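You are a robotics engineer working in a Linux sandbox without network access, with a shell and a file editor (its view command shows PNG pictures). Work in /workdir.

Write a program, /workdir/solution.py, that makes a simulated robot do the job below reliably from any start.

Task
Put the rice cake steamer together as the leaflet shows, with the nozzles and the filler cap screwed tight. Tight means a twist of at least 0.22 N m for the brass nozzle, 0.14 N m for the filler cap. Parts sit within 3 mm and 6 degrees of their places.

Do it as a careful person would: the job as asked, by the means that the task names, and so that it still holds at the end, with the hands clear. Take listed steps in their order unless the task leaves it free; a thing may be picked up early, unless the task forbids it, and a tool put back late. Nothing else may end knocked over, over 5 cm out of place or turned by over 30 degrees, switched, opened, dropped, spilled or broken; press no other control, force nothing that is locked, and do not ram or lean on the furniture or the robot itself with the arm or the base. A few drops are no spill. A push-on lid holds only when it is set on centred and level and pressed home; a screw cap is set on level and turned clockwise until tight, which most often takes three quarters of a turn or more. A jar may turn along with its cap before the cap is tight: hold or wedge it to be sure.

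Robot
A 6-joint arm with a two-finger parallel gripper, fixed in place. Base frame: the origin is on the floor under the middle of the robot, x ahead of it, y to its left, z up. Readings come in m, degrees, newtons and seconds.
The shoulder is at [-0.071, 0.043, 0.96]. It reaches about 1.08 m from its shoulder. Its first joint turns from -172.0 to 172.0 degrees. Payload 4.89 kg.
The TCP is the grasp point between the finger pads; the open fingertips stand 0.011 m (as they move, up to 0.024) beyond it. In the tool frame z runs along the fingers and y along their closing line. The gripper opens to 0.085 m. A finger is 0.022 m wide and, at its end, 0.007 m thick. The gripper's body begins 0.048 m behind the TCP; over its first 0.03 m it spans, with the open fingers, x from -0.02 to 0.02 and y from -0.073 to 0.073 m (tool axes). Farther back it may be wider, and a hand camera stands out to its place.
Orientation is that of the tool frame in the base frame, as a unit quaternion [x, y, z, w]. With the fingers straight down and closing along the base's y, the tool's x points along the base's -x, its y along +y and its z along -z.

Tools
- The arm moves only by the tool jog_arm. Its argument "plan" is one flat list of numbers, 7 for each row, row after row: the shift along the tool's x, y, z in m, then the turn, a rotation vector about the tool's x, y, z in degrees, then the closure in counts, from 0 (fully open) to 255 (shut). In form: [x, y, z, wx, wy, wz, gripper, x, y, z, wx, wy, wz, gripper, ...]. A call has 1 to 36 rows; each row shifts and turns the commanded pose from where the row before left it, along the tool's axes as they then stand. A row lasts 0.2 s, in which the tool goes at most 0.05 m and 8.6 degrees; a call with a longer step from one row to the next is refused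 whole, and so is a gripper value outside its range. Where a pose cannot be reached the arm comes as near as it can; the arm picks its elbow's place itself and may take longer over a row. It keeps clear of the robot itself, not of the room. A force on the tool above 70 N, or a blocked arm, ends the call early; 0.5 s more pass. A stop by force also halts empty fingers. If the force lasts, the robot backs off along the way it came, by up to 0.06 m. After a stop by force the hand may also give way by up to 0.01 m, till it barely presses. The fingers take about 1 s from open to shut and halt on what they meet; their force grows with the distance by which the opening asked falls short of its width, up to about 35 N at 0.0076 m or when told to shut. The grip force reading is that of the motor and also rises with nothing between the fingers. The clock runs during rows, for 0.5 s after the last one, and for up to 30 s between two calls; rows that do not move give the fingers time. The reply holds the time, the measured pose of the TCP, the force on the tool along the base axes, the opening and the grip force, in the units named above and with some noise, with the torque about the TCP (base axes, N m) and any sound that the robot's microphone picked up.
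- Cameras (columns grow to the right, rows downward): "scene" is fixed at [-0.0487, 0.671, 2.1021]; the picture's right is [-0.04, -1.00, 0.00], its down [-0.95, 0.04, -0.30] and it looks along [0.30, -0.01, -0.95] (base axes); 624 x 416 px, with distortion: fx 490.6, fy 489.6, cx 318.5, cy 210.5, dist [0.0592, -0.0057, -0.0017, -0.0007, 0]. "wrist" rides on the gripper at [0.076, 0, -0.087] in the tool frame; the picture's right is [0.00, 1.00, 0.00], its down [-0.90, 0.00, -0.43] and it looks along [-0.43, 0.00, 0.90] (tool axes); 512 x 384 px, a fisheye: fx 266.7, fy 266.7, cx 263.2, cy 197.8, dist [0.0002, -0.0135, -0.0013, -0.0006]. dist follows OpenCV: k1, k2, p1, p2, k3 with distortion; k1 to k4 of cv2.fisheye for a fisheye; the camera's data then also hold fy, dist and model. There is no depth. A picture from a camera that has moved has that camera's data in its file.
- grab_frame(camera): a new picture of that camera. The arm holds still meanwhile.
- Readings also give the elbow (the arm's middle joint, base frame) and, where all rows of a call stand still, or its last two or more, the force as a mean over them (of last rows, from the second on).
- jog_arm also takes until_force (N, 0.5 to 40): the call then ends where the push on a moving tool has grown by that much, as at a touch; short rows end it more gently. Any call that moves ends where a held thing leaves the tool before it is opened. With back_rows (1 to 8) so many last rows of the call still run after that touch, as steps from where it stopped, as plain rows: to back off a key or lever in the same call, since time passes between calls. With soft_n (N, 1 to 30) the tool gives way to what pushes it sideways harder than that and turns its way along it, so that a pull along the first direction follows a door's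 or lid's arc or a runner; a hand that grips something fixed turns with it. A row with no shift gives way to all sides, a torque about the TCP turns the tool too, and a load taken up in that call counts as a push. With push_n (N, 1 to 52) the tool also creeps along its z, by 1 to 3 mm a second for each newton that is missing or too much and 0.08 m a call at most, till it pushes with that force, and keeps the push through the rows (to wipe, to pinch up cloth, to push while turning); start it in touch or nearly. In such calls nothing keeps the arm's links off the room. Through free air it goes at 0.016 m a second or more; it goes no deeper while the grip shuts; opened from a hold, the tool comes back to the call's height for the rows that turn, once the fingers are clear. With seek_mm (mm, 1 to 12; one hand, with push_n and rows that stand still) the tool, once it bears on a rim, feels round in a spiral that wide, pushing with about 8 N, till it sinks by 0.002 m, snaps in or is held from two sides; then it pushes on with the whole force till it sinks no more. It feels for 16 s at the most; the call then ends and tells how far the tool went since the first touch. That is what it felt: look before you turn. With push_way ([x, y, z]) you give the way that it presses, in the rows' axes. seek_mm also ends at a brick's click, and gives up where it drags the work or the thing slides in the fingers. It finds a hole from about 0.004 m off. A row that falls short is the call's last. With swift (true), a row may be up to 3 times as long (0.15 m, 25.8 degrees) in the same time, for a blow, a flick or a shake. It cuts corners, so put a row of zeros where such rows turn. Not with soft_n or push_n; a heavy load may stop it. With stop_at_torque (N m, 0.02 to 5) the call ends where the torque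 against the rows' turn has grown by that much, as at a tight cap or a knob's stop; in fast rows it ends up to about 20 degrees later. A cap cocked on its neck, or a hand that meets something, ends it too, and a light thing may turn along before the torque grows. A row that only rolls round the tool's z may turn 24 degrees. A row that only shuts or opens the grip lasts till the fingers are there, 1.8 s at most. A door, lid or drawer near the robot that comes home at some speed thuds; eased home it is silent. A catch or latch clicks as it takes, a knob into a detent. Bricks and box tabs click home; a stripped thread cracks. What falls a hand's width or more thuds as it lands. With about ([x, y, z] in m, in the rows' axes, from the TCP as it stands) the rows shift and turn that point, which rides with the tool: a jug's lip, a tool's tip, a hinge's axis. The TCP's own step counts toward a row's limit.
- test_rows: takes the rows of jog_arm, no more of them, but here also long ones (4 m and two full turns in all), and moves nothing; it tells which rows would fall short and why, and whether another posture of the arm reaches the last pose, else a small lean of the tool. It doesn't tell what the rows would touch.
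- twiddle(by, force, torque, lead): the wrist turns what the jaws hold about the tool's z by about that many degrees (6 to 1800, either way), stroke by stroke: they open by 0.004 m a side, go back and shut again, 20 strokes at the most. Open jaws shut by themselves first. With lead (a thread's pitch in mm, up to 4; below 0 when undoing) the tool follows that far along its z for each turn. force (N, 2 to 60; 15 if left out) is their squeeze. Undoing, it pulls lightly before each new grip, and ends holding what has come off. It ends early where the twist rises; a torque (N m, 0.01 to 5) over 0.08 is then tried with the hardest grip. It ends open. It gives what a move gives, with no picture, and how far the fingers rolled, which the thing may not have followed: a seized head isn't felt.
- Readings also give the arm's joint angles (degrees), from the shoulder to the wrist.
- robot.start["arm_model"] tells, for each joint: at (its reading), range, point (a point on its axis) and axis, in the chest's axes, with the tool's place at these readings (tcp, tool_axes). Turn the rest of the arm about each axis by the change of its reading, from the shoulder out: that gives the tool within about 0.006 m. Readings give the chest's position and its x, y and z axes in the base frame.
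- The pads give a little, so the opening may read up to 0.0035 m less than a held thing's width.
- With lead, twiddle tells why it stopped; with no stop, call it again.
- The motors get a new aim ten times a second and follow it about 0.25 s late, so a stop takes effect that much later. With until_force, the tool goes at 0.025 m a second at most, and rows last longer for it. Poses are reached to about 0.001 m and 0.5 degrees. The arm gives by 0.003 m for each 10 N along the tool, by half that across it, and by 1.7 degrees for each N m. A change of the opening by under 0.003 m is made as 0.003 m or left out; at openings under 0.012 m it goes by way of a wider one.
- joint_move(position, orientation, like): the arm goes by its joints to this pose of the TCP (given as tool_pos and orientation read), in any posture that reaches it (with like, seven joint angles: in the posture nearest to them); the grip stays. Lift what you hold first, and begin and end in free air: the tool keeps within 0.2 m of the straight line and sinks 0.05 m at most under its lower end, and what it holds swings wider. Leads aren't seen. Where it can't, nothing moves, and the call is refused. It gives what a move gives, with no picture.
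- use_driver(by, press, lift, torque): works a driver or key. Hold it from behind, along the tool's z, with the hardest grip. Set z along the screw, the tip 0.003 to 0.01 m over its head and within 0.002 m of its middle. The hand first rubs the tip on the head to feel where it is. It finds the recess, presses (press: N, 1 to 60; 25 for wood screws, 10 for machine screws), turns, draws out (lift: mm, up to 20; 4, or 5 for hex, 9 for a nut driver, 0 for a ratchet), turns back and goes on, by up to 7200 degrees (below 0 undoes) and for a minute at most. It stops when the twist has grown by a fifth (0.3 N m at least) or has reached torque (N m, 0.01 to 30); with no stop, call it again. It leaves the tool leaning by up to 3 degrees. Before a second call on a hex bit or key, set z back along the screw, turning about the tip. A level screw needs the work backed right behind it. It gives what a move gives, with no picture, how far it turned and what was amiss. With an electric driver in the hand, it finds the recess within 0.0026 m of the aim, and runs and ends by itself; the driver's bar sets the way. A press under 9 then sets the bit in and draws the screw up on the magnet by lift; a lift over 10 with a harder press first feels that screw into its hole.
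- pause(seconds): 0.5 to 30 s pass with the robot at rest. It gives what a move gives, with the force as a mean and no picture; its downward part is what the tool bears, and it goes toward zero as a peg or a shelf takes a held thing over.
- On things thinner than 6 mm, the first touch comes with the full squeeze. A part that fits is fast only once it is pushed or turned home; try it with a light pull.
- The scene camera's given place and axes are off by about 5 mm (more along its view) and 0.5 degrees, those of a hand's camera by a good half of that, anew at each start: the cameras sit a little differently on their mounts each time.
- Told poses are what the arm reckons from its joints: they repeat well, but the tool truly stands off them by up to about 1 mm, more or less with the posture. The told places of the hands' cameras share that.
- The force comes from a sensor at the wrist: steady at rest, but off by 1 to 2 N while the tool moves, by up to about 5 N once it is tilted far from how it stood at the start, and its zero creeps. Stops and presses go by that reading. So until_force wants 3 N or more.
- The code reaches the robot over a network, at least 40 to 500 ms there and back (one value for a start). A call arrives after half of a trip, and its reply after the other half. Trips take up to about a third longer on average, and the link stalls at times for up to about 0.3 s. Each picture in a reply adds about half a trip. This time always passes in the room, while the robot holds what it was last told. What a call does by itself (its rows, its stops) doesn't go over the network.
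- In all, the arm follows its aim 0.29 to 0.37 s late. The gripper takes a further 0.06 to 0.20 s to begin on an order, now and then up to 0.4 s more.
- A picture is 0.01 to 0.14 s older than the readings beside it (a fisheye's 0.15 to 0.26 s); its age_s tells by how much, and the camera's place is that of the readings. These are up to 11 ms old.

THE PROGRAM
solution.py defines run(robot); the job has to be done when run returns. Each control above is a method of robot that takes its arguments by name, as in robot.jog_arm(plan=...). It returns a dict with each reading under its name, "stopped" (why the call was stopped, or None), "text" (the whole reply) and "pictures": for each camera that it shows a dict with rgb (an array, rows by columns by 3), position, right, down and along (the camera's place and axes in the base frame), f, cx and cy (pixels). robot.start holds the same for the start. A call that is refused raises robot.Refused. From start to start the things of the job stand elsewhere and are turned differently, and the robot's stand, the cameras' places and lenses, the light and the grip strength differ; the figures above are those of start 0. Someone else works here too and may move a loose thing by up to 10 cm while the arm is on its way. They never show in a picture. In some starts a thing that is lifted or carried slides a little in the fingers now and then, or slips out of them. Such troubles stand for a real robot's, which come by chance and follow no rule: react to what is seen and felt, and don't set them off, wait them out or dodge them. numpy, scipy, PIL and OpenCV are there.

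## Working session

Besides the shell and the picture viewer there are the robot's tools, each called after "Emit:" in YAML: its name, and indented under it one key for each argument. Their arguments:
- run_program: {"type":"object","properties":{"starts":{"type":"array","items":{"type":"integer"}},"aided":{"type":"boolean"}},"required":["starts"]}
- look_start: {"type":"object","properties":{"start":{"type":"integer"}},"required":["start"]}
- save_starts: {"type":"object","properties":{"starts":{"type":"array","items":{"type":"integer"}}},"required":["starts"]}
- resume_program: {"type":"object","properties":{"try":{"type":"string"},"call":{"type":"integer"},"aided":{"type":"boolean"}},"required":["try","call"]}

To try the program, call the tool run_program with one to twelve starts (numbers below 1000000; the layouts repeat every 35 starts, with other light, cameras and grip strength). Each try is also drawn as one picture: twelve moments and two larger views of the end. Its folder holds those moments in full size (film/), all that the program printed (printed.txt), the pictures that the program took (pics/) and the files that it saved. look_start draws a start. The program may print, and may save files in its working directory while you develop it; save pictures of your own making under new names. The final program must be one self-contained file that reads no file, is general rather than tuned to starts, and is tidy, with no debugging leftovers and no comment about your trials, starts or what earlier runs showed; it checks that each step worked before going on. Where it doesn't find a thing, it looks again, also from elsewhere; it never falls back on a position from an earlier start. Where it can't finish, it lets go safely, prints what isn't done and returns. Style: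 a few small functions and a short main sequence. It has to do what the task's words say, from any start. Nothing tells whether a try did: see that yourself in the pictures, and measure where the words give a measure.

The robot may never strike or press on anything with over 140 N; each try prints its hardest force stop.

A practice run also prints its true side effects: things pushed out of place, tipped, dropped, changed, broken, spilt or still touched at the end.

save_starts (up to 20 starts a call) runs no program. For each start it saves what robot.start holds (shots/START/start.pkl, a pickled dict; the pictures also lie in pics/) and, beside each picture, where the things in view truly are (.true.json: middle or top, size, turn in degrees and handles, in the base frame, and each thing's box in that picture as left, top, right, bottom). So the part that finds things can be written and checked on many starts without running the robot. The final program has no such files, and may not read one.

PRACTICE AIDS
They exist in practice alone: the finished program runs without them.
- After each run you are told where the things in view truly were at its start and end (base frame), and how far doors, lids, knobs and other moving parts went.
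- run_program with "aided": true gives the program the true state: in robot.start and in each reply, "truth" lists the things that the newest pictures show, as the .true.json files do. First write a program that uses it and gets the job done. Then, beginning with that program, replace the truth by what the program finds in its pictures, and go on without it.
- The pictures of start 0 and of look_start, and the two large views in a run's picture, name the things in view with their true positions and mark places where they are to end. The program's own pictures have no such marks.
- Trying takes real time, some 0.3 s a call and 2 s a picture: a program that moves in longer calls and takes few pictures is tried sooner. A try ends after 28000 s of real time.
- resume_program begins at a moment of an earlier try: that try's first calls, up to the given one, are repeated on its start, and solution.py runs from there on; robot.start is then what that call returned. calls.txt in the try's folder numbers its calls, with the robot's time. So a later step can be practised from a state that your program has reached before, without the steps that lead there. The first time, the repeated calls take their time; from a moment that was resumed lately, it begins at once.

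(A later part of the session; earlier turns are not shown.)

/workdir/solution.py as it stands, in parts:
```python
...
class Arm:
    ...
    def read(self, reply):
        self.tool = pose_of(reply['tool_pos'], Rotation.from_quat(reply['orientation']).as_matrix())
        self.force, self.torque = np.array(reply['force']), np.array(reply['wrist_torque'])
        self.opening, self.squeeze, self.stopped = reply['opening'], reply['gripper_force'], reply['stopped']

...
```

```bash
cd /workdir && sed -n 420,800p solution.py
```

```text
            z, spots = points[0, 2], np.rint(points[:, 1::-1] * MM / step).astype(int)
            if (z, colour) not in planes:
                planes[z, colour] = sample(view.colours[colour], view.pixels(grid + UP * z * MM))
            cells = np.abs(spots).max()
            kernel = np.zeros((2 * cells + 1,) * 2, np.float32)
            np.add.at(kernel, tuple(spots.T + cells), 1 / len(spots))
            score *= cv2.filter2D(planes[z, colour], -1, kernel)
    score, found = cv2.GaussianBlur(scores.max(0), (0, 0), 1.0), []
    for _ in range(count):
        row, column = np.unravel_index(score.argmax(), score.shape)
        found.append((grid[row, column], float(score[row, column]), scores[:, row, column].argmax()))
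        cv2.circle(score, (int(column), int(row)), int(size * MM / step), 0, -1)
    return found


def best_fits(view, groups, fitter):
    """For each group of guesses at a thing the one that fits best, with its fit; the best first."""
    found = [max(((Thing(guess.kind, pose, guess.fitted, view), quality) for guess in group
                  for pose, quality in [fitter(guess)]), key=lambda f: f[1]) for group in groups]
    return sorted(found, key=lambda f: -f[1])


def upright_guesses(view, kind, extras, middle, count):
    shape = SHAPES[kind]
    spots = spot(view, [rings(shape.colours)], 1.2 * shape.radius, middle, SPAN, 1.5 * MM, count)
    return [[Thing(kind, pose_of(place, turn(UP * yaw)), fitted) for yaw in TURNS.get(kind, [0]) for fitted in extras]
            for place, score, _ in spots if score > 0.12]


def detect(view, kind, extras, middle, others=(), count=5):
    """The upright parts of a kind that a view shows round middle, each with one of the extra solids."""
    return best_fits(view, upright_guesses(view, kind, extras, middle, count),
                     lambda guess: fit(view, guess, (3, 3, 0, 0, 0, 8 * (kind in TURNS)), others))


def detect_astray(view, kind, middle, others):
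    """The parts of a kind that lean or lie round middle. Their fit counts for less, as it has more freedom."""
    shape, headings = SHAPES[kind], range(0, 180, 6)
    groups = upright_guesses(view, kind, [()], middle, 4)
    if shape.flank:
        spots = spot(view, [stripes(shape, heading) for heading in headings], 25, middle, SPAN, 1.5 * MM, 8)
        groups += [[laid(kind, place, headings[number] + flip) for flip in (0, 180)]
                   for place, score, number in spots if score > 0.1]
    return [(part, quality - (0.1 if shape.flank and not part.lying else 0.03))
            for part, quality in best_fits(view, groups, lambda guess: fit_askew(view, guess, others))]

# ---------------------------------------------------------------- reach and room

def hand_axes(heading, tilt):
    """Fingers down, closing level, the camera toward heading, the fingertips swung that way by tilt."""
    return turn(UP * heading) @ turn([0, -tilt, 0]) @ np.diag([1.0, -1.0, -1.0])


class Body:
    """The arm's measures, for poses of the tool (one, or an array of them)."""

    def __init__(self, start):
        model = start['arm_model']
        base, shoulder, _, elbow, wrist1, wrist2, wrist3 = np.array(model['point'])
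        axis = np.array(model['axis'])
        self.base = base + start['chest position']
        self.span = sum(np.linalg.norm(np.cross(link, axis[1])) for link in (elbow - shoulder, wrist1 - elbow))
        self.aside = (wrist2 - base) @ axis[1]
        self.link = abs((wrist3 - wrist2) @ axis[5])
        self.length = (np.array(model['tcp']) - wrist2) @ axis[6]
        self.ground = 0.0

    def wrist(self, tools):
        """The middles of the wrist's three housings, the reach that is left (m) and the last joint's angle."""
        third = tools[..., :3, 3] - self.length * tools[..., :3, 2]
        x, y, _ = np.moveaxis(third - self.base, -1, 0)
        across = polar(1.0, np.degrees(np.arctan2(y, x) - np.arcsin(self.aside / np.hypot(x, y))) + 90)
        out = np.cross(tools[..., :3, 2], across)
        out /= np.linalg.norm(out, axis=-1, keepdims=True)
        second = third - self.link * out
        first = second - self.aside * across
        roll = np.degrees(np.arctan2((out * tools[..., :3, 1]).sum(-1), -(out * tools[..., :3, 0]).sum(-1)))
        return np.stack([first, second, third], -2), self.span - np.linalg.norm(first - self.base, axis=-1), roll

    def slack(self, tools):
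        return self.wrist(tools)[1]

    def roll(self, tools):
        return self.wrist(tools)[2]

    def outward(self, point):
        return bearing(point - self.base)

    def drawn_in(self, tool, slack=0.012):
        """The pose, drawn toward the robot as far as it takes to reach it."""
        for _ in range(4):
            tool = shifted(tool, polar(min(self.slack(tool) - slack, 0), self.outward(tool[:3, 3])))
        return tool

    def room(self, tools, opening, things, load=None):
        """The least distance (m) of the hand, the wrist and a load (a thing, posed in the tool frame) from things
        and, but for the fingers, from the ground."""
        balls = hand_balls(opening)
        if load is not None:
            balls = np.vstack([balls, np.pad(load.skin(GRIPS[load.kind].sag), ((0, 0), (0, 1)))])
        points = balls[:, :3] @ np.swapaxes(tools[..., :3, :3], -1, -2) + tools[..., None, :3, 3]
        points = np.concatenate([points, self.wrist(tools)[0]], -2)
        radii = np.r_[balls[:, 3], 0.075, 0.065, 0.065]
        heights = (points[..., 2] - radii - self.ground)[..., (radii == 0) | (radii > 0.012)]
        return np.minimum(clearance(points, radii, things), heights.min(-1))


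def clearance(points, radii, things):
    """The least distance (m) of a set of balls from things."""
    least = np.ones(points.shape[:-2])
    for thing in things:
        px, py, pz = np.moveaxis(moved(np.linalg.inv(thing.pose), points) / MM, -1, 0)
        for x, y, foot, top, bore, radius, _ in thing.solids:
            r = np.hypot(px - x, py - y)
            gap = np.hypot(np.maximum(np.maximum(r - radius, bore - r), 0),
                           np.maximum(np.maximum(pz - top, foot - pz), 0))
            least = np.minimum(least, (gap * MM - radii).min(-1))
    return least


def hand_balls(opening):
    """Balls (x, y, z, radius in the tool frame) that fill the fingers, the gripper's body and the camera."""
    half, tip = opening / 2 / MM, finger_tip(opening) / MM
    side = [(x, half + 3.5, tip - back, 3.5) for x in (-7.5, 7.5) for back in (3.5, 12, 22)]
    side += [(0, half + 7, tip - 28, 10), (0, half + 14, tip - 48, 17), (0, half + 22, tip - 60, 20),
             (0, min(half + 38, 55), -62, 22), (0, 25, -66, 22)]
    middle = [(0, 0, -66, 21), (0, 0, -95, 44), (0, 0, -140, 48), (0, 0, -185, 52), (45, 0, -115, 28),
              (80, -10, -98, 30), (80, 10, -98, 30)]
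    return np.array(side + [(x, -y, z, r) for x, y, z, r in side] + middle) * MM


def between(start, goal, swing):
    """Poses from start to goal that swing about the upright by so many degrees and tip the short way."""
    tip = turn_of(turn(-UP * swing) @ goal[:3, :3] @ start[:3, :3].T)
    way = goal[:3, 3] - start[:3, 3]
    count = 2 * int(max(np.linalg.norm(way) / 0.046, np.hypot(swing, np.linalg.norm(tip)) / 8.2)) + 2
    return [pose_of(start[:3, 3] + s * way, turn(UP * swing * s) @ turn(tip * s) @ start[:3, :3])
            for s in np.arange(1, count + 1) / count]


def route(body, start, goal, opening, things, load=None):
    """The ways up and across, and down to a goal: as low as leaves room, and within the last joint's range."""
    rough = wrapped(body.outward(goal[:3, 3]) - body.outward(start[:3, 3])) - body.roll(goal) + body.roll(start)
    swing = rough + wrapped(bearing(goal[:3, 1]) - bearing(start[:3, 1]) - rough)
    at_ends = body.room(np.array([start, goal]), opening, things, load).min()
    for height in max(start[2, 3], goal[2, 3]) + np.arange(0, 0.3, 0.015):
        first, second = (shifted(end, UP * (height - end[2, 3])) for end in (start, goal))
        legs = [[body.drawn_in(pose, 0.008) for pose in between(*leg)]
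                for leg in ((start, first, 0), (first, second, swing), (second, goal, 0))]
        rise, across, fall = (body.room(np.array(leg), opening, things, load).min() for leg in legs)
        if across > 0.022 and min(rise, fall) > min(at_ends, 0.01) - 0.002:
            return legs[0][1::2] + legs[1][1::2], legs[2][1::2]
    raise Trouble('no free way for the arm')


# ---------------------------------------------------------------- grips

@dataclass
class Grip:
    """Where a part is held (mm): the width, the lowest height for the fingertips and the top of what they hold,
    the place of that off the part's axis (across and along the closing line), the play before shutting,
    the greatest tilt (degrees), and how far the part may sag when it is carried."""
    width: float
    low: float
    top: float
    out: tuple = (0, 0)
    play: float = 16.0
    tilt: float = 40.0
    sag: float = 0.0

    def pose(self, heading, tilt, side):
        """The tool's pose in the frame of the part."""
        axes = hand_axes(heading, tilt)
        tip = self.low + 11 * abs(np.sin(np.radians(tilt)))
        middle = turn(UP * heading) @ (side * self.out[0], side * self.out[1], (tip + self.top) / 2)
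        beyond = finger_tip(self.width * MM) - (middle[2] - tip) * MM / np.cos(np.radians(tilt))
        return pose_of(middle * MM - beyond * axes[:, 2], axes)

    def ways(self):
        """The tilts, the least first, and the sides that it can be taken with."""
        return [(tilt, side) for tilt in sorted(np.arange(-self.tilt, self.tilt + 1, 4), key=abs)
                for side in (1, -1)[:1 + any(self.out)]]

    def across(self, lean, side, roll=0):
        """The tool's pose in the frame of a part that lies: the hand leans toward its top, its camera to a side."""
        sin, cos = np.sin(np.radians(lean)), np.cos(np.radians(lean))
        tip = np.array((11 * abs(sin) - min(self.width / 2, 12), 0, self.low + 11 * cos)) * MM
        axes = hand_axes(90 + 90 * side, side * (90 - lean))
        return pose_of(np.zeros(3), turn(UP * roll)) @ pose_of(tip - finger_tip(self.width * MM) * axes[:, 2], axes)

    def choices(self, part):
        """Sets of grasps for a part, each with a cost."""
        if part.lying:
            return [(0.2 * abs(lean - 45) + 1.5 * abs(roll), np.array([self.across(lean, side, roll)]))
                    for roll in (0, 10, -10) for lean in (45, 50, 40, 35, 30, 25, 10, 0, -10, -20, -30, -40)
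                    for side in (1, -1)]
        return [(abs(tilt) * (1.0 if self.sag else 0.4) + 0.1 * tilt,
                 np.array([self.pose(heading, tilt, side) for heading in range(0, 360, 10)]))
                for tilt, side in self.ways()]

    def holds(self, opening):
        return -2.2 < opening / MM - self.width < 6


GRIPS = {'dish': Grip(3, 3, 16, (0, 79), play=13, tilt=24, sag=40), 'nozzle': Grip(22, 14.5, 30, tilt=28),
         'cap': Grip(32, 7, 22, play=13, tilt=24), 'tube': Grip(34, 80, 108), 'sleeve': Grip(44, 17, 40, play=14),
         'stick': Grip(14, 106, 136)}
# A nozzle is tightened by its wide base, where the pads have more leverage than on its spigot.
WRENCHES = {'nozzle': Grip(36, 3, 12, (4, 0), tilt=20), 'cap': GRIPS['cap']}
# Where else a part that lies may be taken.
SPARE_GRIPS = {'nozzle': [Grip(36, 3, 12)], 'tube': [Grip(34, 61, 89), Grip(34, 44, 72)],
               'stick': [Grip(14, 87, 117), Grip(14, 66, 96), Grip(20, 22, 50)]}
EASE = 8


def pose_cost(body, tools, rise, opening, things):
    """How bad these poses are for work that also needs the pose higher by rise; infinite where they won't do."""
    slack = np.minimum(body.slack(tools), body.slack(tools + pose_of(UP * rise) - np.eye(4))) / MM
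    roll, room = np.abs(body.roll(tools)), body.room(tools, opening, things) / MM
    cost = 0.6 * np.maximum(28 - slack, 0) + np.interp(room, (1, 6, 14), (14, 2, 0)) + 0.3 * np.maximum(roll - 150, 0)
    return np.where((slack > 9) & (roll < 165) & (room > 1) & (tools[..., 2, 2] < -0.4), cost, np.inf)


def plan_grasp(bench, thing, grip, goals, rise):
    """The cost, the grasp and the goal that suit both the pick and the placing best.
    Each of the goals is a list of poses that the thing is to pass through, coming down by rise to the first."""
    body, things, roll = bench.body, bench.things(thing), bench.body.roll(bench.arm.tool)
    best, opening, goals = (np.inf, None, None), (grip.width + grip.play) * MM, np.array(goals)
    for cost, grasps in grip.choices(thing):
        picks = thing.pose @ grasps
        pick_costs = pose_cost(body, picks, 0.05, opening, things) + 0.01 * np.abs(body.roll(picks) - roll)
        for index in np.argsort(pick_costs)[:36 if any(grip.out) else 1]:
            least = pick_costs[index] + cost
            if least < best[0]:
                places = goals @ grasps[index]
                costs = (least + pose_cost(body, places, rise, opening, things).max(1)
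                         + 0.02 * np.abs(body.roll(places[:, 0]) - body.roll(picks[index])))
                if costs.min(initial=np.inf) < best[0]:
                    best = (costs.min(), grasps[index], goals[costs.argmin(), 0])
    return best


def plan_stroke(body, part, grip, enough, things):
    """The grasp to begin a clockwise stroke with, and its length (degrees): as upright as allows enough of it."""
    best = []
    for tilt, side in grip.ways():
        grasps = np.array([grip.pose(heading, tilt, side) for heading in np.arange(0, -720, -4)])
        tools = part.pose @ grasps
        fine = (np.isfinite(pose_cost(body, tools, 0.035, 0.0, ()))
                & (body.room(tools, (grip.width + EASE) * MM, things) > 2.2 * MM))
        best = max(best, max(np.split(grasps, np.flatnonzero(~fine)), key=len)[1:], key=len)
        if 4 * (len(best) - 1) >= enough:
            break
    if len(best) < 6:
        raise Trouble(f'there is no room to turn the {part.kind}')
    return best[0], 4 * (len(best) - 1)


def helix(start, axis, angles, sink=0.0):
    """A pose swung clockwise about an upright axis by each of the angles, sinking by so much for each degree."""
    swings = [(angle, turn(-UP * angle)) for angle in angles]
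    return [pose_of(axis + swing @ (start[:3, 3] - axis) - UP * sink * angle, swing @ start[:3, :3])
            for angle, swing in swings]


def steps(begin, end, most):
    """Even steps of at most that size from begin (left out) to end."""
    return list(np.linspace(begin, end, int(np.ceil(abs(end - begin) / most)) + 1)[1:])


# ---------------------------------------------------------------- moving

class Arm:
    """The robot's controls in base-frame poses, with the latest readings."""

    def __init__(self, robot):
        self.robot, self.body, self.mount, self.closure = robot, Body(robot.start), np.eye(4), 0.0
        self.read(robot.start)
        self.aim = self.tool

    def read(self, reply):
        self.tool = pose_of(reply['tool_pos'], Rotation.from_quat(reply['orientation']).as_matrix())
        self.force, self.torque = np.array(reply['force']), np.array(reply['wrist_torque'])
        self.opening, self.squeeze, self.stopped = reply['opening'], reply['gripper_force'], reply['stopped']

    def follow(self, path, step=0.048, rest=0, **options):
        """Goes through a path of poses and finger openings (m), by at most step per row, then rests some rows.
        Gives whether it got to the end: only a stop that the options ask for may keep it from that."""
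        rows = []
        for goal in path:
            if np.ndim(goal) == 0:
                self.closure = float(np.clip(255 * (1 - goal / 0.085), 0, 255))
                rows.append((0, 0, 0, 0, 0, 0, self.closure))
                continue
            shift, swing = goal[:3, 3] - self.aim[:3, 3], turn_of(self.aim[:3, :3].T @ goal[:3, :3]).round(6)
            most = 8.4 if swing[:2].any() or np.linalg.norm(shift) > MM else 23.8
            count = int(np.ceil(max(np.linalg.norm(shift) / step, np.linalg.norm(swing) / most) - 1e-6))
            rows += [(*shift @ self.aim[:3, :3] @ turn(swing * i / count) / count, *swing / count, self.closure)
                     for i in range(count)]
            self.aim = goal
        rows += [(0, 0, 0, 0, 0, 0, self.closure)] * rest
        for first in range(0, len(rows), 36):
            self.read(self.robot.jog_arm(plan=np.ravel(rows[first:first + 36]).tolist(), **options))
            if self.stopped:
                self.aim = self.tool
                if not options:
                    raise Trouble(f'the arm was stopped ({self.stopped})')
                return False
        return True

    def sync(self):
        """At rest in free air: moves the reckoned aim to the measured pose, where the arm's steps don't explain it."""
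        shift, swing = (self.tool - self.aim)[:3, 3], turn_of(self.tool[:3, :3] @ self.aim[:3, :3].T)
        shift, swing = shift * (np.abs(shift) > (0.6 * MM, 0.6 * MM, 1.2 * MM)), swing * (np.abs(swing) > 0.4)
        self.aim = pose_of(self.aim[:3, 3] + shift, turn(swing) @ self.aim[:3, :3])
        return shift.any() or swing.any()

    def settle(self, pose):
        """Goes straight to a pose nearby, in free air, and trims what the readings show to be left over."""
        for _ in range(3):
            self.follow([pose], 0.015, rest=1)
            if not self.sync():
                break

    def lift(self, height):
        self.follow([self.body.drawn_in(shifted(self.aim, UP * height), 0.003)], 0.012, rest=2)

    def shut_on(self, grip):
        """Shuts the fingers and makes sure that they hold something of the grip's width."""
        self.follow([0.0])
        self.make_sure_of(grip)

    def make_sure_of(self, grip):
        if not grip.holds(self.opening):
            raise Trouble('the part is not in the fingers')

    def look(self, camera='wrist'):
        picture = self.robot.grab_frame(camera=camera)['pictures'][camera]
        return View(picture, self.mount, self.tool, self.opening) if camera == 'wrist' else View(picture)



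# ---------------------------------------------------------------- the bench

@dataclass
class Seat:
    """Where parts of a kind go (mm, in the boiler's frame), the height over that where they begin to slide on,
    the height where a thread takes them, and the twist (N m) that they are tightened with."""
    places: np.ndarray
    entry: float
    thread: float = 0.0
    twist: float = 0.0


SEATS = {'dish': Seat(np.array([UP * 78]), 18), 'nozzle': Seat(STUDS + UP * 81, 13, 5.2, 0.3),
         'cap': Seat(np.array([UP * 82]), 14, 6, 0.2), 'tube': Seat(STUDS + UP * 93, 20),
         'sleeve': Seat(STUDS + UP * 133, 70), 'stick': Seat(np.array([HOLDER + UP * 18]), 46.5)}
FIRST_TURN, THREAD_TURN = 40, 1080
GOOD_FIT = 0.78
TRAY = 4 * MM
USUAL_TABLE = 0.74


class Bench:
    """The arm, and where things were last seen: the boiler with what is on it, the loose parts, the part in hand."""

    def __init__(self, robot):
        self.arm = Arm(robot)
        self.body = self.arm.body
        self.boiler, self.loose, self.clutter, self.trays = None, [], [], []
        self.load, self.grip, self.taken, self.turned, self.troubles = None, None, None, 0, 0
        self.open_seats = {kind: list(seat.places) for kind, seat in SEATS.items()}

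    def things(self, *but):
        return [t for t in [self.boiler, *self.loose, *self.clutter] if t is not None and t not in but]

    def travel(self, goal, opening=None):
        """Takes the hand to a pose by a free way, and sets the fingers to an opening on arriving."""
        arm = self.arm
        arm.sync()
        over, down = route(self.body, arm.aim, goal, max(arm.opening, opening or 0), self.things(), self.load)
```

```bash
cd /workdir && sed -n 800,1259p solution.py
```

```text
        over, down = route(self.body, arm.aim, goal, max(arm.opening, opening or 0), self.things(), self.load)
        down += [opening] * (opening is not None)
        for path in (over, down) if over[-1][2, 3] > goal[2, 3] + 0.01 else (over + down,):
            arm.follow(path, rest=2)
            arm.sync()

    def look_at(self, point, distance, roll, tilt):
        """A picture of a point from about that distance, with the last joint at about roll."""
        axes = hand_axes(self.body.outward(point) + 180 - roll, tilt)
        self.travel(self.body.drawn_in(pose_of(point - axes @ (0.076 - 0.2 * distance, 0, 0.98 * distance - 0.087),
                                               axes), 0.025))
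        return self.arm.look()

    def note_loose(self, view, wanted=None):
        """Takes in and gives the loose parts that a view shows; one at a new place replaces one that is not seen."""
        middle = np.r_[view.pose[:2, 3] + 0.3 * view.pose[:2, 2] * (view.pose[2, 3] - self.table), self.table + TRAY]
        seen = []
        for kind, seats in self.open_seats.items():
            known, count = [t for t in self.loose if t.kind == kind], len(seats)
            fits = detect(view, kind, STANDS.get(kind, [()]), middle, [self.boiler], count + 2 * bool(count))
            found = self.believed(view, fits)[:count]
            in_doubt = [t for t in known if not (t.view and any(apart(t.middle, p.middle) < 5 * MM for p in found))]
            if (any(view.shows(t.skin(), self.things(t)).all() for t in in_doubt)
                    or kind == wanted and len(known) - len(in_doubt) < count):
                fits += detect_astray(view, kind, middle, [self.boiler])
                found = self.believed(view, fits)[:count]
            unseen = sorted((t for t in known if not any(map(t.overlaps, found))),
                            key=lambda t: (t.view is None, len(outline(view, t)[0])))
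            self.loose = [t for t in self.loose if t.kind != kind] + (found + unseen)[:count]
            seen += found
        return seen

    def believed(self, view, fits):
        """The parts that fit well and stand free of the boiler and of those that explain more of the picture."""
        parts = []
        for part, quality in sorted(fits, key=lambda f: (GOOD_FIT - f[1]) * len(outline(view, f[0])[0])):
            if (quality > GOOD_FIT and apart(part.middle, self.boiler.pose) > 0.1 and not any(map(part.overlaps, parts))
                    and view.shows(part.skin(), [self.boiler, *parts]).mean() > 0.6):
                parts.append(part)
        return parts

    def open_places(self, part, lying):
        """The clearest poses on the trays where a part could stand, or else lie so that it can be stood up."""
        grip, things, rated = GRIPS[part.kind], self.things(part), []
        leaning = np.array([grip.across(38, side) for side in (1, -1)])
        for tray in self.trays:
            xs, ys = (np.arange(low, high, 0.02) for low, high in zip(tray.min_bound, tray.max_bound))
            for place in (np.array((x, y, self.table + TRAY)) for x in xs for y in ys):
                headings = self.body.outward(place) + np.arange(90, 271, 45)
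                for there in [laid(part.kind, place, h) for h in headings] if lying else [part.at(pose_of(place))]:
                    skin = there.skin()
                    if (skin[:, :2] @ tray.equations[:, :2].T + tray.equations[:, 2]).max() > 0.003:
                        continue
                    if lying and pose_cost(self.body, there.pose @ leaning, 0.05, 0.06, things).min() > 5:
                        continue
                    gap = min(clearance(skin, 0, things), 0.07)
                    if gap > 0.02:
                        rated.append((gap - 0.1 * np.linalg.norm(place - self.body.base), there.pose))
        return np.array([pose @ pose_of(np.zeros(3), turn(UP * yaw))
                         for _, pose in sorted(rated, key=lambda r: -r[0])[:300 if lying else 20]
                         for yaw in range(0, 1 if lying else 360, 20)]).reshape(-1, 4, 4)

    def seated(self, kind, place, height=0.0):
        """A part of a kind at a place on the boiler, or higher by height (mm)."""
        return Thing(kind, self.boiler.pose @ pose_of((place + UP * height) * MM))

    @property
    def table(self):
        return self.boiler.foot[2]

    @property
    def sides(self):
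        """Points on the table to the right and to the left of the boiler."""
        return [self.boiler.foot + polar(0.29, self.body.outward(self.boiler.foot) + swing, 0.03)
                for swing in (-108, 92)]

    @property
    def held(self):
        return self.load.at(self.arm.tool @ self.load.pose)


def find_boiler(bench):
    """Finds the boiler where it was or where the scene picture shows it, else by looking round."""
    arm, known = bench.arm, bench.boiler
    ahead = known.foot if known else np.r_[arm.tool[:2, 3], USUAL_TABLE]
    likely = [ahead] if known else [place for place, *_ in
                                    spot(arm.look('scene'), [rings(BARE_BOILER)], 100, ahead, 0.9, 3 * MM, 2)]
    around = [np.r_[bench.body.base[:2], ahead[2]] + polar(0.75, bench.body.outward(ahead) + swing)
              for swing in (-25, 5, -55, 35, -85)]
    for point in likely + around:
        view = bench.look_at(point + UP * 0.08, 0.32, 0, -5)
        for boiler, quality in detect(view, 'boiler', [known.fitted if known else ()], point, count=3)[:1]:
            if quality > 0.68:
                bench.boiler = boiler.at(facing([view], boiler, known))
                return
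    raise Trouble('the boiler was not found')


def feel_height(bench):
    """Touches the boiler's top with the fingertips, between the studs, and corrects its height by that."""
    arm, boiler = bench.arm, bench.boiler
    point = min(moved(boiler.pose, polar(48, np.array([30, 150, 270]), 78) * MM),
                key=lambda p: np.linalg.norm(p - bench.body.base))
    touch = pose_of(point + UP * finger_tip(0.016), hand_axes(bench.body.outward(point) + 180, 0))
    bench.travel(shifted(touch, UP * 0.035), 0.016)
    if arm.follow([shifted(touch, UP * h * MM) for h in steps(35, 8, 5) + steps(8, -10, 1.3)], until_force=4):
        raise Trouble('the boiler was not felt where it was seen')
    boiler.pose = shifted(boiler.pose, UP * (arm.tool - touch)[2, 3])
    arm.lift(0.03)


def calibrate(bench):
    """Finds how the hand's camera sits, from pictures of the boiler with the hand turned five ways and a touch."""
    views = [bench.look_at(bench.boiler.foot + UP * 0.08, *way)
             for way in ((0.2, -150, 22), (0.22, -75, 0), (0.2, 150, 22), (0.22, 75, 0), (0.2, 0, -20))]
    bench.boiler.pose = facing(views, bench.boiler)
    bench.boiler.pose, _, quality = find_mount(views, bench.boiler, (5, 5, 4, 0, 0, 5))
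    if quality < GOOD_FIT:
        raise Trouble('the pictures of the boiler do not agree')
    feel_height(bench)
    bench.boiler.pose, mount, quality = find_mount(views, bench.boiler, (5, 5, 0.1, 0, 0, 5))
    bench.arm.mount, bench.body.ground = bench.arm.mount @ mount, bench.table + TRAY


def search(bench, kind):
    """Looks for loose parts of a kind from several sides: where they were last seen, then beside the boiler."""
    known = sorted((t for t in bench.loose if t.kind == kind), key=lambda t: bool(t.view) and not t.lying)
    group = [np.r_[t.middle[:2, 3], bench.table + 0.035] for t in known if apart(t.middle, known[0].middle) < 0.18]
    near = np.copysign(90, bench.body.roll(bench.arm.aim))
    for roll, tilt in np.roll([(near, 5), (-near, 5), (140, 15), (0, -10)], -bench.troubles, 0):
        for point in ([np.mean(group, 0)] if group else []) + bench.sides:
            seen = [t for t in bench.note_loose(bench.look_at(point, 0.33, roll, tilt), kind) if t.kind == kind]
            if seen:
                return seen
    raise Trouble(f'no {kind} is to be seen')


def survey(bench):
    """Finds the boiler, the camera's mount, the parts on both sides and the ground that they take up on their trays."""
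    find_boiler(bench)
    calibrate(bench)
    for point in bench.sides:
        bench.note_loose(bench.look_at(point, 0.34, -90, 5))
    groups = [[t.skin()[:, :2] for t in bench.loose if np.linalg.norm(t.foot - side) < 0.25] for side in bench.sides]
    bench.trays = [ConvexHull(np.vstack(group)) for group in groups if group]


# ---------------------------------------------------------------- the steps

def goals_at(bench, kind, place):
    """The ways in which a part may go on its seat: turned as it fits, and with a first turn if it is screwed."""
    first_turn = (0, -FIRST_TURN / 2, -FIRST_TURN) if SEATS[kind].twist else (0,)
    return [[bench.boiler.pose @ pose_of(place * MM, turn(UP * (yaw + more))) for more in first_turn]
            for yaw in range(0, 360, 120 if kind == 'dish' else 10)]


def take_hold(bench, tool, grip, touch=0):
    """Lets the open hand down from over a part to a grasp and shuts it there. Within touch mm of the grasp
    the fingertips may meet the ground, and then stay just over it."""
    arm, up = bench.arm, np.cross(np.cross(tool[:3, 1], UP), tool[:3, 1])
    heights = steps((arm.aim - tool)[2, 3] / up[2] / MM, touch, 5) + steps(touch, -2 * bool(touch), 1.3)
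    if not arm.follow([shifted(tool, up * height * MM) for height in heights], until_force=5):
        if not touch or (arm.tool - tool)[2, 3] > touch * MM:
            raise Trouble('something is in the way of the fingers')
        arm.follow([shifted(arm.aim, up * (finger_tip(grip.width * MM) - finger_tip(arm.opening) + 0.4 * MM))])
    arm.shut_on(grip)


def look_closely(bench, part):
    """Corrects the pose of the loose part under the hand; one that is not there is in doubt from then on."""
    view, others = bench.arm.look(), bench.things(part)
    pose, quality = fit(view, part, (2, 2, 0.3, 0, 0, 2 * (part.kind in TURNS)), others)
    if lean_of(pose) > 1:
        quality = 0
    if quality < 0.85:
        askew = fit_askew(view, part, others, [part.view] * bool(part.view))
        if askew[1] > max(quality + 0.08, GOOD_FIT):
            pose, quality = askew
    if quality < 0.65:
        part.view = None
        raise Trouble(f'the {part.kind} is no longer where it was')
    part.pose = pose


def pick_up(bench, part, grip, grasp):
    """Has a close look at a loose part, takes it and lifts it."""
    arm, tool, bench.grip = bench.arm, part.pose @ grasp, grip
    up = np.cross(np.cross(tool[:3, 1], UP), tool[:3, 1])
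    bench.travel(shifted(tool, up * (45 if part.lying else part.shape.height - grip.low + 22) * MM),
                 (grip.width + grip.play) * MM)
    look_closely(bench, part)
    take_hold(bench, part.pose @ grasp, grip, max(6, grip.width / 4) * (part.lying or part.kind == 'dish'))
    bench.loose.remove(part)
    bench.clutter += [Thing('stand', part.pose)] * bool(part.fitted)
    bench.taken, bench.load = Thing(part.kind, part.pose), Thing(part.kind, np.linalg.inv(arm.tool) @ part.pose)
    bench.load.pose[1, 3] = np.linalg.inv(grasp)[1, 3]
    arm.lift(0.028)


def resting_place(bench):
    """A pose on a tray for the part in hand, upright if the grasp allows it; else the one that it was taken from."""
    for lying in (False, True):
        places = bench.open_places(bench.load, lying)
        costs = pose_cost(bench.body, places @ np.linalg.inv(bench.load.pose), 0.035,
                          bench.arm.opening + EASE * MM, bench.things())
        if np.isfinite(costs).any():
            return places[np.argmin(costs + np.linspace(0, 3, len(costs)))]
    return bench.taken.pose


def put_down(bench):
    """Sets the part in hand down; at a second place, if it meets something at the first."""
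    arm = bench.arm
    for last in (False, True):
        there = bench.load.at(resting_place(bench))
        tool = there.pose @ np.linalg.inv(bench.load.pose)
        bench.travel(shifted(tool, UP * 0.035))
        arm.follow([shifted(tool, UP * h * MM) for h in steps(35, 8, 5) + steps(8, -12, 1.3)], until_force=4)
        if last or (arm.tool - tool)[2, 3] < 9 * MM:
            break
        bench.clutter.append(there)
        arm.lift(0.03)
    bench.loose.append(bench.held)
    let_go(bench, there.kind, bench.grip)


def make_way(bench, part):
    """Sets a part down anew in the open, or, if the hand cannot get at it, a neighbour of it.
    After trouble, a part that lies is taken at another place than before."""
    near = [t for t in bench.loose if apart(t.middle, part.middle) < 0.14]
    for thing in sorted(near, key=lambda t: apart(t.middle, part.middle)):
        grips = [GRIPS[thing.kind]] + SPARE_GRIPS.get(thing.kind, []) * int(thing.lying)
        for lying in (False, True)[:1 + thing.lying]:
            goals = bench.open_places(thing, lying)[:, None]
            for grip in np.roll(grips, -max(bench.troubles - 1, 0)):
                cost, grasp, goal = plan_grasp(bench, thing, grip, goals, 0.035)
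                if cost < np.inf:
                    pick_up(bench, thing, grip, grasp)
                    measure_load(bench, bench.arm.look(), 0)
                    return put_down(bench)
    raise Trouble(f'the {part.kind} cannot be reached')


def fetch(bench, kind, place):
    """Picks up a loose part of a kind, if need be after standing it up or making room.
    Gives the pose that it is to take, in the boiler's frame."""
    goals, rise = goals_at(bench, kind, place), (SEATS[kind].entry + 15) * MM
    for _ in range(6):
        parts = search(bench, kind)
        plans = [(*plan_grasp(bench, part, GRIPS[kind], goals, rise), part) for part in parts if not part.lying]
        cost, grasp, goal, part = min(plans, key=lambda plan: plan[0], default=[np.inf] * 4)
        if cost < np.inf:
            pick_up(bench, part, GRIPS[kind], grasp)
            return np.linalg.inv(bench.boiler.pose) @ goal
        make_way(bench, parts[0])
    raise Trouble(f'no {kind} can be taken to its seat')


def measure_load(bench, view, enough=0.5):
    """Finds how the part sits in the fingers: as it was, unless the picture shows that it has slid down or swung."""
    arm = bench.arm
    arm.make_sure_of(bench.grip)
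    pads = pose_of(moved(arm.tool, (0, 0, 0.012)), turn(UP * bearing(arm.tool[:3, 0])))
    spread = np.array((2, 0.7, 2, 2, 3, 2) if bench.load.kind == 'dish' else (2, 0.5, 2, 0.5, 3, 0))
    pose, quality = None, -1
    for share in (0.2, 0.2 + 5 * np.eye(6)[2], 1, 3):
        tried = fit(view, bench.held, spread * share, (), pads)
        if tried[1] > quality + 0.08:
            pose, quality = tried
    if quality < enough:
        raise Trouble(f'the {bench.load.kind} does not sit in the fingers as it should')
    bench.load.pose = np.linalg.inv(arm.tool) @ pose


def measure_boiler(bench, view, others):
    pose, quality = fit(view, bench.boiler, (2, 2, 0, 0, 0, 1.2), others)
    if quality < 0.6:
        raise Trouble('the boiler is no longer where it was')
    bench.boiler.pose = pose


def set_on(bench, goal):
    """Brings the part in hand over its seat and lets it down until it bears there, feeling round on a rim."""
    arm, kind = bench.arm, bench.load.kind
    seat = SEATS[kind]

    def tool_at(height):
        return shifted(bench.boiler.pose @ goal @ np.linalg.inv(bench.load.pose), UP * height * MM)

    def seated():
        arm.make_sure_of(bench.grip)
        return abs((arm.tool - tool_at(seat.thread))[2, 3]) < (2.8 if seat.thread else seat.entry / 3) * MM

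    back = polar(-(bench.load.shape.radius + 10) * MM, bearing(tool_at(0)[:3, 0]))
    stands = np.array([bench.body.drawn_in(shifted(tool_at(seat.entry + more), back)) for more in range(28, 200, 10)])
    bench.travel(stands[np.argmax(bench.body.room(stands, arm.opening, bench.things(), bench.load) > 0.018)])
    view = arm.look()
    measure_load(bench, view)
    measure_boiler(bench, view, [bench.held])
    for _ in range(3):
        bench.travel(tool_at(seat.entry + 8))
        measure_load(bench, arm.look())
        arm.settle(tool_at(seat.entry + 4))
        inside, near = seat.entry - 5, min(seat.entry - 5, seat.thread + 6)
        heights = steps(seat.entry + 4, inside, 1.3) + steps(inside, near, 4) + steps(near, seat.thread - 10, 1.3)
        if arm.follow([tool_at(height) for height in heights], until_force=4):
            raise Trouble(f'the {kind} does not bear on its seat')
        if seated():
            return
        arm.follow([], rest=4, push_n=6, push_way=(-arm.tool[2, :3]).tolist(), seek_mm=4)
        arm.aim = arm.tool
        if seated():
            return
        arm.lift(max(tool_at(seat.entry + 8)[2, 3] - arm.tool[2, 3], 0.008))
    raise Trouble(f'the {kind} does not go on its seat')


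def let_go(bench, kind, grip):
    """Opens the fingers and lifts them off a part."""
    bench.load = None
    bench.arm.follow([(grip.width + EASE) * MM])
    bench.arm.lift((SHAPES[kind].height - grip.low + 14 + 30 * (kind == 'sleeve')) * MM)


def check(bench, kind, place):
    """Sees, if need be from other sides, that a part sits on its seat or on the start of its thread."""
    for roll in (None, -90, 90):
        if roll:
            find_boiler(bench)
        part = bench.seated(kind, place, SEATS[kind].thread)
        view = bench.look_at(part.foot, 0.28, roll, 5) if roll else bench.arm.look()
        boiler, quality = fit(view, bench.boiler, (2, 2, 0, 0, 0, 1.2), [part])
        if quality > 0.7:
            bench.boiler.pose = boiler
        part = bench.seated(kind, place, SEATS[kind].thread)
        pose, quality = fit(view, part, (1.5, 1.5, 1.5, 0.5, 0.5, 0), [bench.boiler])
        if quality > 0.65 and np.linalg.norm(pose[:3, 3] - part.foot) < 5 * MM:
            return
    raise Trouble(f'the {kind} is not in its place')


def place_part(bench, kind, place):
    """Takes a part of a kind and leaves it on its seat, a threaded one with a first turn.
    One that slipped out right over the seat may be there already."""
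    arm, bench.turned = bench.arm, 0
    for part in bench.loose:
        if apart(part.pose, bench.seated(kind, place).pose) < 0.02:
            bench.loose.remove(part)
            return check(bench, kind, place)
    set_on(bench, fetch(bench, kind, place))
    if SEATS[kind].thread:
        arm.follow(helix(arm.aim, bench.held.foot, steps(0, FIRST_TURN, 20), MM / FIRST_TURN), stop_at_torque=0.2)
        bench.turned = FIRST_TURN
    let_go(bench, kind, GRIPS[kind])
    check(bench, kind, place)


def come_over(bench, part, tool, grip):
    bench.travel(shifted(tool, UP * (part.shape.height - grip.low + 12) * MM), (grip.width + EASE) * MM)


def screw_down(bench, kind, place):
    """Turns a part down its thread, stroke by stroke and slowly at the end, until it is snug."""
    arm, grip, part = bench.arm, GRIPS[kind], bench.seated(kind, place)
    sink = SEATS[kind].thread * MM / THREAD_TURN
    grasp, stroke = plan_stroke(bench.body, part, grip, 128, bench.things())

    def start():
        return shifted(part.pose @ grasp, UP * sink * max(THREAD_TURN - bench.turned, 0))

    come_over(bench, part, start(), grip)
    take_hold(bench, start(), grip)
    for _ in range(int(1.5 * THREAD_TURN / stroke) + 2):
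        fast = np.clip(THREAD_TURN - 60 - bench.turned, 0, stroke)
        free = (arm.follow(helix(start(), part.foot, steps(0, fast, 23.5), sink), stop_at_torque=0.2)
                and arm.follow(helix(start(), part.foot, steps(fast, stroke, 6), sink), stop_at_torque=0.13))
        done = (bearing(start()[:3, 1]) - bearing(arm.aim[:3, 1]) + 10) % 360 - 10
        bench.turned += done
        if not free and bench.turned > THREAD_TURN - 60:
            return let_go(bench, kind, grip)
        arm.follow([(grip.width + EASE) * MM, *helix(start(), part.foot, steps(done, 0, 23.5))], rest=2)
        if arm.sync():
            arm.settle(start())
        arm.shut_on(grip)
    raise Trouble(f'the {kind} does not go down its thread')


def tighten(bench, kind, place):
    """Grips a part that is snug and turns it on by small steps, until the wrist feels its twist."""
    arm, grip, twist, part = bench.arm, WRENCHES[kind], SEATS[kind].twist, bench.seated(kind, place)

    def felt():
        return (arm.torque + np.cross(arm.tool[:3, 3] - part.foot, arm.force))[2]

    grasp, stroke = plan_stroke(bench.body, part, grip, 40, bench.things())
    start = helix(part.pose @ grasp, part.foot, [max(stroke - 44, 0) / 2])[0]
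    for _ in range(4):
        come_over(bench, part, start, grip)
        idle = most = felt()
        take_hold(bench, start, grip)
        for pose in helix(start, part.foot, steps(0, min(stroke, 44), 2)):
            arm.follow([pose], rest=1)
            most = max(most, felt())
            if most - idle > twist:
                break
        let_go(bench, kind, grip)
        if most - felt() > 0.87 * twist:
            return
    raise Trouble(f'the {kind} does not get tight')


def fit_part(bench, kind):
    """Fits a part of a kind to the farthest seat that is open; from then on it counts as part of the boiler."""
    seats = bench.open_seats[kind]
    seats.sort(key=lambda place: np.linalg.norm(bench.seated(kind, place).foot - bench.body.base))
    x0, y0, z0 = place = seats[-1]
    for step in (place_part, screw_down, tighten) if SEATS[kind].thread else (place_part,):
        persist(bench, step, kind, place)
    bench.boiler.fitted += tuple((x + x0, y + y0, foot + z0, top + z0, *rest)
                                 for x, y, foot, top, *rest in SHAPES[kind].solids)
    seats.pop()


def back_off(bench):
    """Frees the hand after trouble: a part that it still carries is set down."""
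    arm = bench.arm
    arm.follow([], rest=3)
    if bench.load and arm.opening > 0.8 * MM:
        return put_down(bench)
    if bench.load:
        bench.loose.append(bench.taken.at(shifted(bench.taken.pose, (bench.held.foot - bench.taken.foot) * (1, 1, 0))))
    bench.load = None
    arm.follow([min(arm.opening + EASE * MM, 0.085)] * (arm.closure == 255))
    arm.lift(0.06)


def persist(bench, step, *arguments):
    """Does a step; after trouble it backs off, looks for the boiler anew and tries again."""
    for bench.troubles in range(6):
        try:
            if bench.troubles:
                back_off(bench)
                find_boiler(bench)
            return step(bench, *arguments)
        except (Trouble, bench.arm.robot.Refused) as trouble:
            print('Trouble:', trouble)
    raise Trouble(f'{step.__name__} did not work')


def run(robot):
    bench = Bench(robot)
    try:
        persist(bench, survey)
        for kind, seats in bench.open_seats.items():
            while seats:
                fit_part(bench, kind)
    except Trouble:
        print('Not done:', ', '.join(kind for kind, seats in bench.open_seats.items() if seats))
    with suppress(Trouble, robot.Refused):
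        back_off(bench)
```

```bash
cd /workdir && cat dev/build.py && cat dev/devhooks.py && cat dev/lg.sh && cp -r src dev/src_018 && python3 dev/build.py && wc -l solution.py && python3 -c "import ast;ast.parse(open('solution.py').read())"
```

```text
import sys,glob,re
final='final' in sys.argv
extra=[a for a in sys.argv[1:] if a.endswith('.py')]
s=''.join(open(f).read() for f in sorted(glob.glob('src/*.py')))
if final: s=''.join(l for l in s.splitlines(True) if '#DEV' not in l).rstrip()+'\n'
else: s+=open('dev/devhooks.py').read()+''.join(open(f).read() for f in extra)
open('solution.py','w').write(s)
compile(s,'solution.py','exec')

import pickle as _pk
np.set_printoptions(suppress=True, precision=4, linewidth=200)
NAMES={'steamer boiler':'boiler','drip dish':'dish','bamboo tube':'tube','rattan sleeve':'sleeve','push stick':'stick','brass nozzle':'nozzle','filler cap':'cap'}
_N=[0]; _TR=[None]; import time as _tm; _T0=_tm.time()
def dev_reply(arm, reply):
    extra=[l for l in reply['text'].split('\n') if l.split(':')[0] not in ('time_s','mean force','tool_pos','orientation','force','wrist_torque','opening','gripper_force','joint angles','elbow','chest position','chest axes',"joints allow a turn about the tool's z of") and l.strip()]
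    if extra: print('   t=%.1f'%reply['time_s'],' | '.join(extra)[:230])
def dev_state(arm,tag):
    print('   %s t=%.1f p=%s F=%s T=%s w=%.1f sq=%.0f'%(tag,arm.reply['time_s'],(arm.tool[:3,3]*1000).round(1),arm.force,arm.torque,arm.opening*1000,arm.squeeze))
def dev_draw(view,things,tag,others=()):
    s=2
    im=cv2.resize(np.asarray(view.lens['rgb'])[:,:,::-1],None,fx=s,fy=s,interpolation=cv2.INTER_CUBIC)
    for t in things:
        p,n=outline(view,t,[o for o in list(things)+list(others) if o is not t])
        if len(p):
            for q in view.pixels(moved(t.pose,p)): cv2.circle(im,tuple(int(v) for v in np.rint(((q+.5)*s-.5)*16)),10,(0,255,0),-1,cv2.LINE_AA,4)
    _N[0]+=1
    cv2.imwrite('v%03d_%s.jpg'%(_N[0],tag),im,[cv2.IMWRITE_JPEG_QUALITY,88])
    lens={k:v for k,v in view.lens.items()}
    _pk.dump(dict(lens=lens,pose=view.pose,tool=view.tool,opening=view.opening,things=[(t.kind,t.pose,t.fitted) for t in things],others=[(t.kind,t.pose,t.fitted) for t in others],truth=_TR[0]),open('v%03d_%s.pkl'%(_N[0],tag),'wb'))
def dev_loose(bench,view):
    print('   loose',' '.join('%s(%.0f,%.0f%s)'%(t.kind[:2],t.foot[0]*1000,t.foot[1]*1000,' L%.0f'%lean_of(t.pose) if lean_of(t.pose)>1 else '') for t in bench.loose))
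    dev_draw(view,bench.loose,'loose')

class Counted:
    def __init__(s,robot,n=0,start=None): s._r=robot; s.n=n; s.start=start or robot.start; s.last=robot.start
    def __getattr__(s,name):
        f=getattr(s._r,name)
        if name=='Refused': return f
        def g(**k):
            s.n+=1; r=f(**k)
            if 'tool_pos' in r: s.last=r
            if name=='grab_frame': _TR[0]=r.get('truth')
            return r
        return g
def dev_save(bench,tag):
    a=bench.arm
    if tag=='surveyed':
        for t in a.robot.start.get('truth') or []:
            if 'boiler' in t['name'] and abs(wrapped(t['yaw']-bearing(bench.boiler.pose[:3,0])))>5: dev_note('WRONG YAW')
        if len(bench.loose)!=12: dev_note('survey saw %d'%len(bench.loose))
    st=dict(n=a.robot.n,start=a.robot.start,last={k:v for k,v in a.robot.last.items() if k!='pictures'},mount=a.mount,aim=a.aim,closure=a.closure,boiler=bench.boiler.pose,fitted=bench.boiler.fitted,seats=bench.open_seats,loose=[(t.kind,t.pose) for t in bench.loose],load=(bench.load.kind,bench.load.pose) if bench.load else None)
    _pk.dump(st,open('state_%d.pkl'%a.robot.n,'wb')); print('== saved',tag,'call',a.robot.n,'t=%.0f real=%.0f cpu=%.0f'%(a.reply['time_s'],_tm.time()-_T0,_tm.process_time()))
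def dev_load(robot,path):
    st=_pk.load(open(path,'rb'))
    bench=Bench(Counted(robot,st['n'],st['start'])); a=bench.arm
    a.read(st['last']); a.robot.last=st['last']; a.mount,a.aim,a.closure=st['mount'],st['aim'],st['closure']
    bench.boiler=Thing('boiler',st['boiler'],st['fitted']); bench.open_seats=st['seats']; bench.loose=[Thing(*t) for t in st['loose']]; bench.load=Thing(*st['load']) if st['load'] else None
    return bench

def dev_plan(bench,cost,grasp,goal,part):
    b=bench.body; a,c=part.pose@grasp,goal@grasp
    print('plan %s (%.0f,%.0f) cost %.1f tilt %.0f pick slack %.0f roll %.0f place slack %.0f roll %.0f'%(part.kind,*part.foot[:2]*1000,cost,np.degrees(np.arcsin(grasp[2,0])),b.slack(a)*1000,b.roll(a),b.slack(c)*1000,b.roll(c)))
def dev_truth(kind,pose):
    T=[t for t in _TR[0] or [] if NAMES.get(t['name'])==kind]
    if not T or kind=='boiler': return ''
    c=moved(pose,UP*SHAPES[kind].height/2000)
    t=min(T,key=lambda t:np.linalg.norm(c-t['centre']))
    return 'err %s tilt %s'%(((c-t['centre'])*1000).round(1),t.get('tilt'))
def dev_fit(bench,view,tag,thing,pose,q,note=''):
    print('   '+note,'%s %s q %.2f moved %s turn %s lean %.1f %s [v%d]'%(tag,thing.kind,q,((pose-thing.pose)[:3,3]*1000).round(1),turn_of(pose[:3,:3]@thing.pose[:3,:3].T).round(1),lean_of(pose),dev_truth(thing.kind,pose),_N[0]+1))
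    dev_draw(view,[thing.at(pose)],tag+'_'+thing.kind,[] if tag=='held' else [t for t in bench.things(thing)+([bench.held] if bench.load else [])])
def dev_err(arm,pose):
    print('   off',((arm.tool-pose)[:3,3]*1000).round(1),turn_of(arm.tool[:3,:3]@pose[:3,:3].T).round(1))

PEEK=[False]
def dev_peek(bench,part):
    if PEEK[0]:
        bench.arm.look()
        print('      truth',[(t['centre'],t['yaw'],t['tilt']) for t in _TR[0] or [] if NAMES.get(t['name']) in (part.kind,'boiler') and np.hypot(*(part.foot-t['centre'])[:2])<0.06])
OFFSET=[0]
def dev_offset(bench): pass
def dev_order(bench): return False
def dev_lifted(bench): pass
def dev_note(s): _LOG.append(s); print('NOTE',s)
_LOG=[];_TW=[]
def dev_twist(t): print('   twist %.3f'%t); _TW.append('%.2f'%t)
def dev_end(bench):
    print(' '*2100); print('twists',*_TW,'left',sum(map(len,bench.open_seats.values())),'real %.0f'%(_tm.time()-_T0)); print(*_LOG[:8],sep='\n')
def dev_trouble(bench,trouble):
    _LOG.append('t=%.0f %s'%(bench.arm.reply['time_s'],str(trouble)[:70]))
    a=bench.arm; dev_state(a,'TROUBLE call %d'%a.robot.n)
    for cam in ('wrist','scene'):
        v=a.look(cam); dev_draw(v,[],'trouble_'+cam)
    print('      truth',[(t['name'],t['centre'],t['tilt']) for t in _TR[0] or [] if t['name'] in NAMES])
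#!/bin/bash
grep -v "loose\|truth" runs/$1/printed.txt | sed 's/the force on the tool changed by as much as was asked.*/force/; s/; the commanded pose.*//; s/the torque grew by the amount asked/torque/' | cut -c1-${2:-175}
1382 solution.py
```

```bash
cd /workdir && python3 - <<'E'
import glob,re
fs=sorted(glob.glob('src/*.py'))
for i,f in enumerate(fs):
    s=open(f).read()
    s=s.strip('\n')+'\n'
    if i: s='\n\n'+s
    open(f,'w').write(s)
E
python3 dev/build.py final && grep -n -B3 '^# -----' solution.py | cut -c1-90; python3 - <<'E'
import ast,re
s=open('/workdir/solution.py').read()
t=ast.parse(s)
names={}
for n in ast.walk(t):
    if isinstance(n,(ast.FunctionDef,ast.ClassDef)): names[n.name]=1
for n in t.body:
    if isinstance(n,ast.Assign):
        for x in ast.walk(n.targets[0]):
            if isinstance(x,ast.Name): names[x.id]=1
    if isinstance(n,(ast.Import,ast.ImportFrom)):
        for a in n.names: names[a.asname or a.name]=1
for k in names:
    if len(re.findall(r'\b'+k+r'\b',s))<2: print('unused',k)
# unused locals/args
for f in ast.walk(t):
    if isinstance(f,ast.FunctionDef):
        st={x.id for x in ast.walk(f) if isinstance(x,ast.Name) and isinstance(x.ctx,ast.Store)}|{a.arg for a in f.args.args}
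        ld={x.id for x in ast.walk(f) if isinstance(x,ast.Name) and isinstance(x.ctx,ast.Load)}
        u=st-ld-{'_','self'}
        if u: print(f.name,u)
print(re.findall(r'\n{4,}',s), max(map(len,s.splitlines())))
E
python3 dev/build.py
```

```text
16-    """A step cannot be finished."""
17-
18-
19:# ---------------------------------------------------------------- poses
--
61-    return float(np.hypot(*(a[:2, 3] - b[:2, 3])))
62-
63-
64:# ---------------------------------------------------------------- the parts (mm, from 
--
160-    return Thing(kind, pose_of(place + (UP * shape.flank - axes[:, 2] * shape.height /
161-
162-
163:# ---------------------------------------------------------------- seeing
--
465-            for part, quality in best_fits(view, groups, lambda guess: fit_askew(view,
466-
467-
468:# ---------------------------------------------------------------- reach and room
--
574-    raise Trouble('no free way for the arm')
575-
576-
577:# ---------------------------------------------------------------- grips
--
689-    return list(np.linspace(begin, end, int(np.ceil(abs(end - begin) / most)) + 1)[1:]
690-
691-
692:# ---------------------------------------------------------------- moving
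--
760-        return View(picture, self.mount, self.tool, self.opening) if camera == 'wrist'
761-
762-
763:# ---------------------------------------------------------------- the bench
--
945-    bench.trays = [ConvexHull(np.vstack(group)) for group in groups if group]
946-
947-
948:# ---------------------------------------------------------------- the steps
unused run
make_way {'goal'}
[] 120
```

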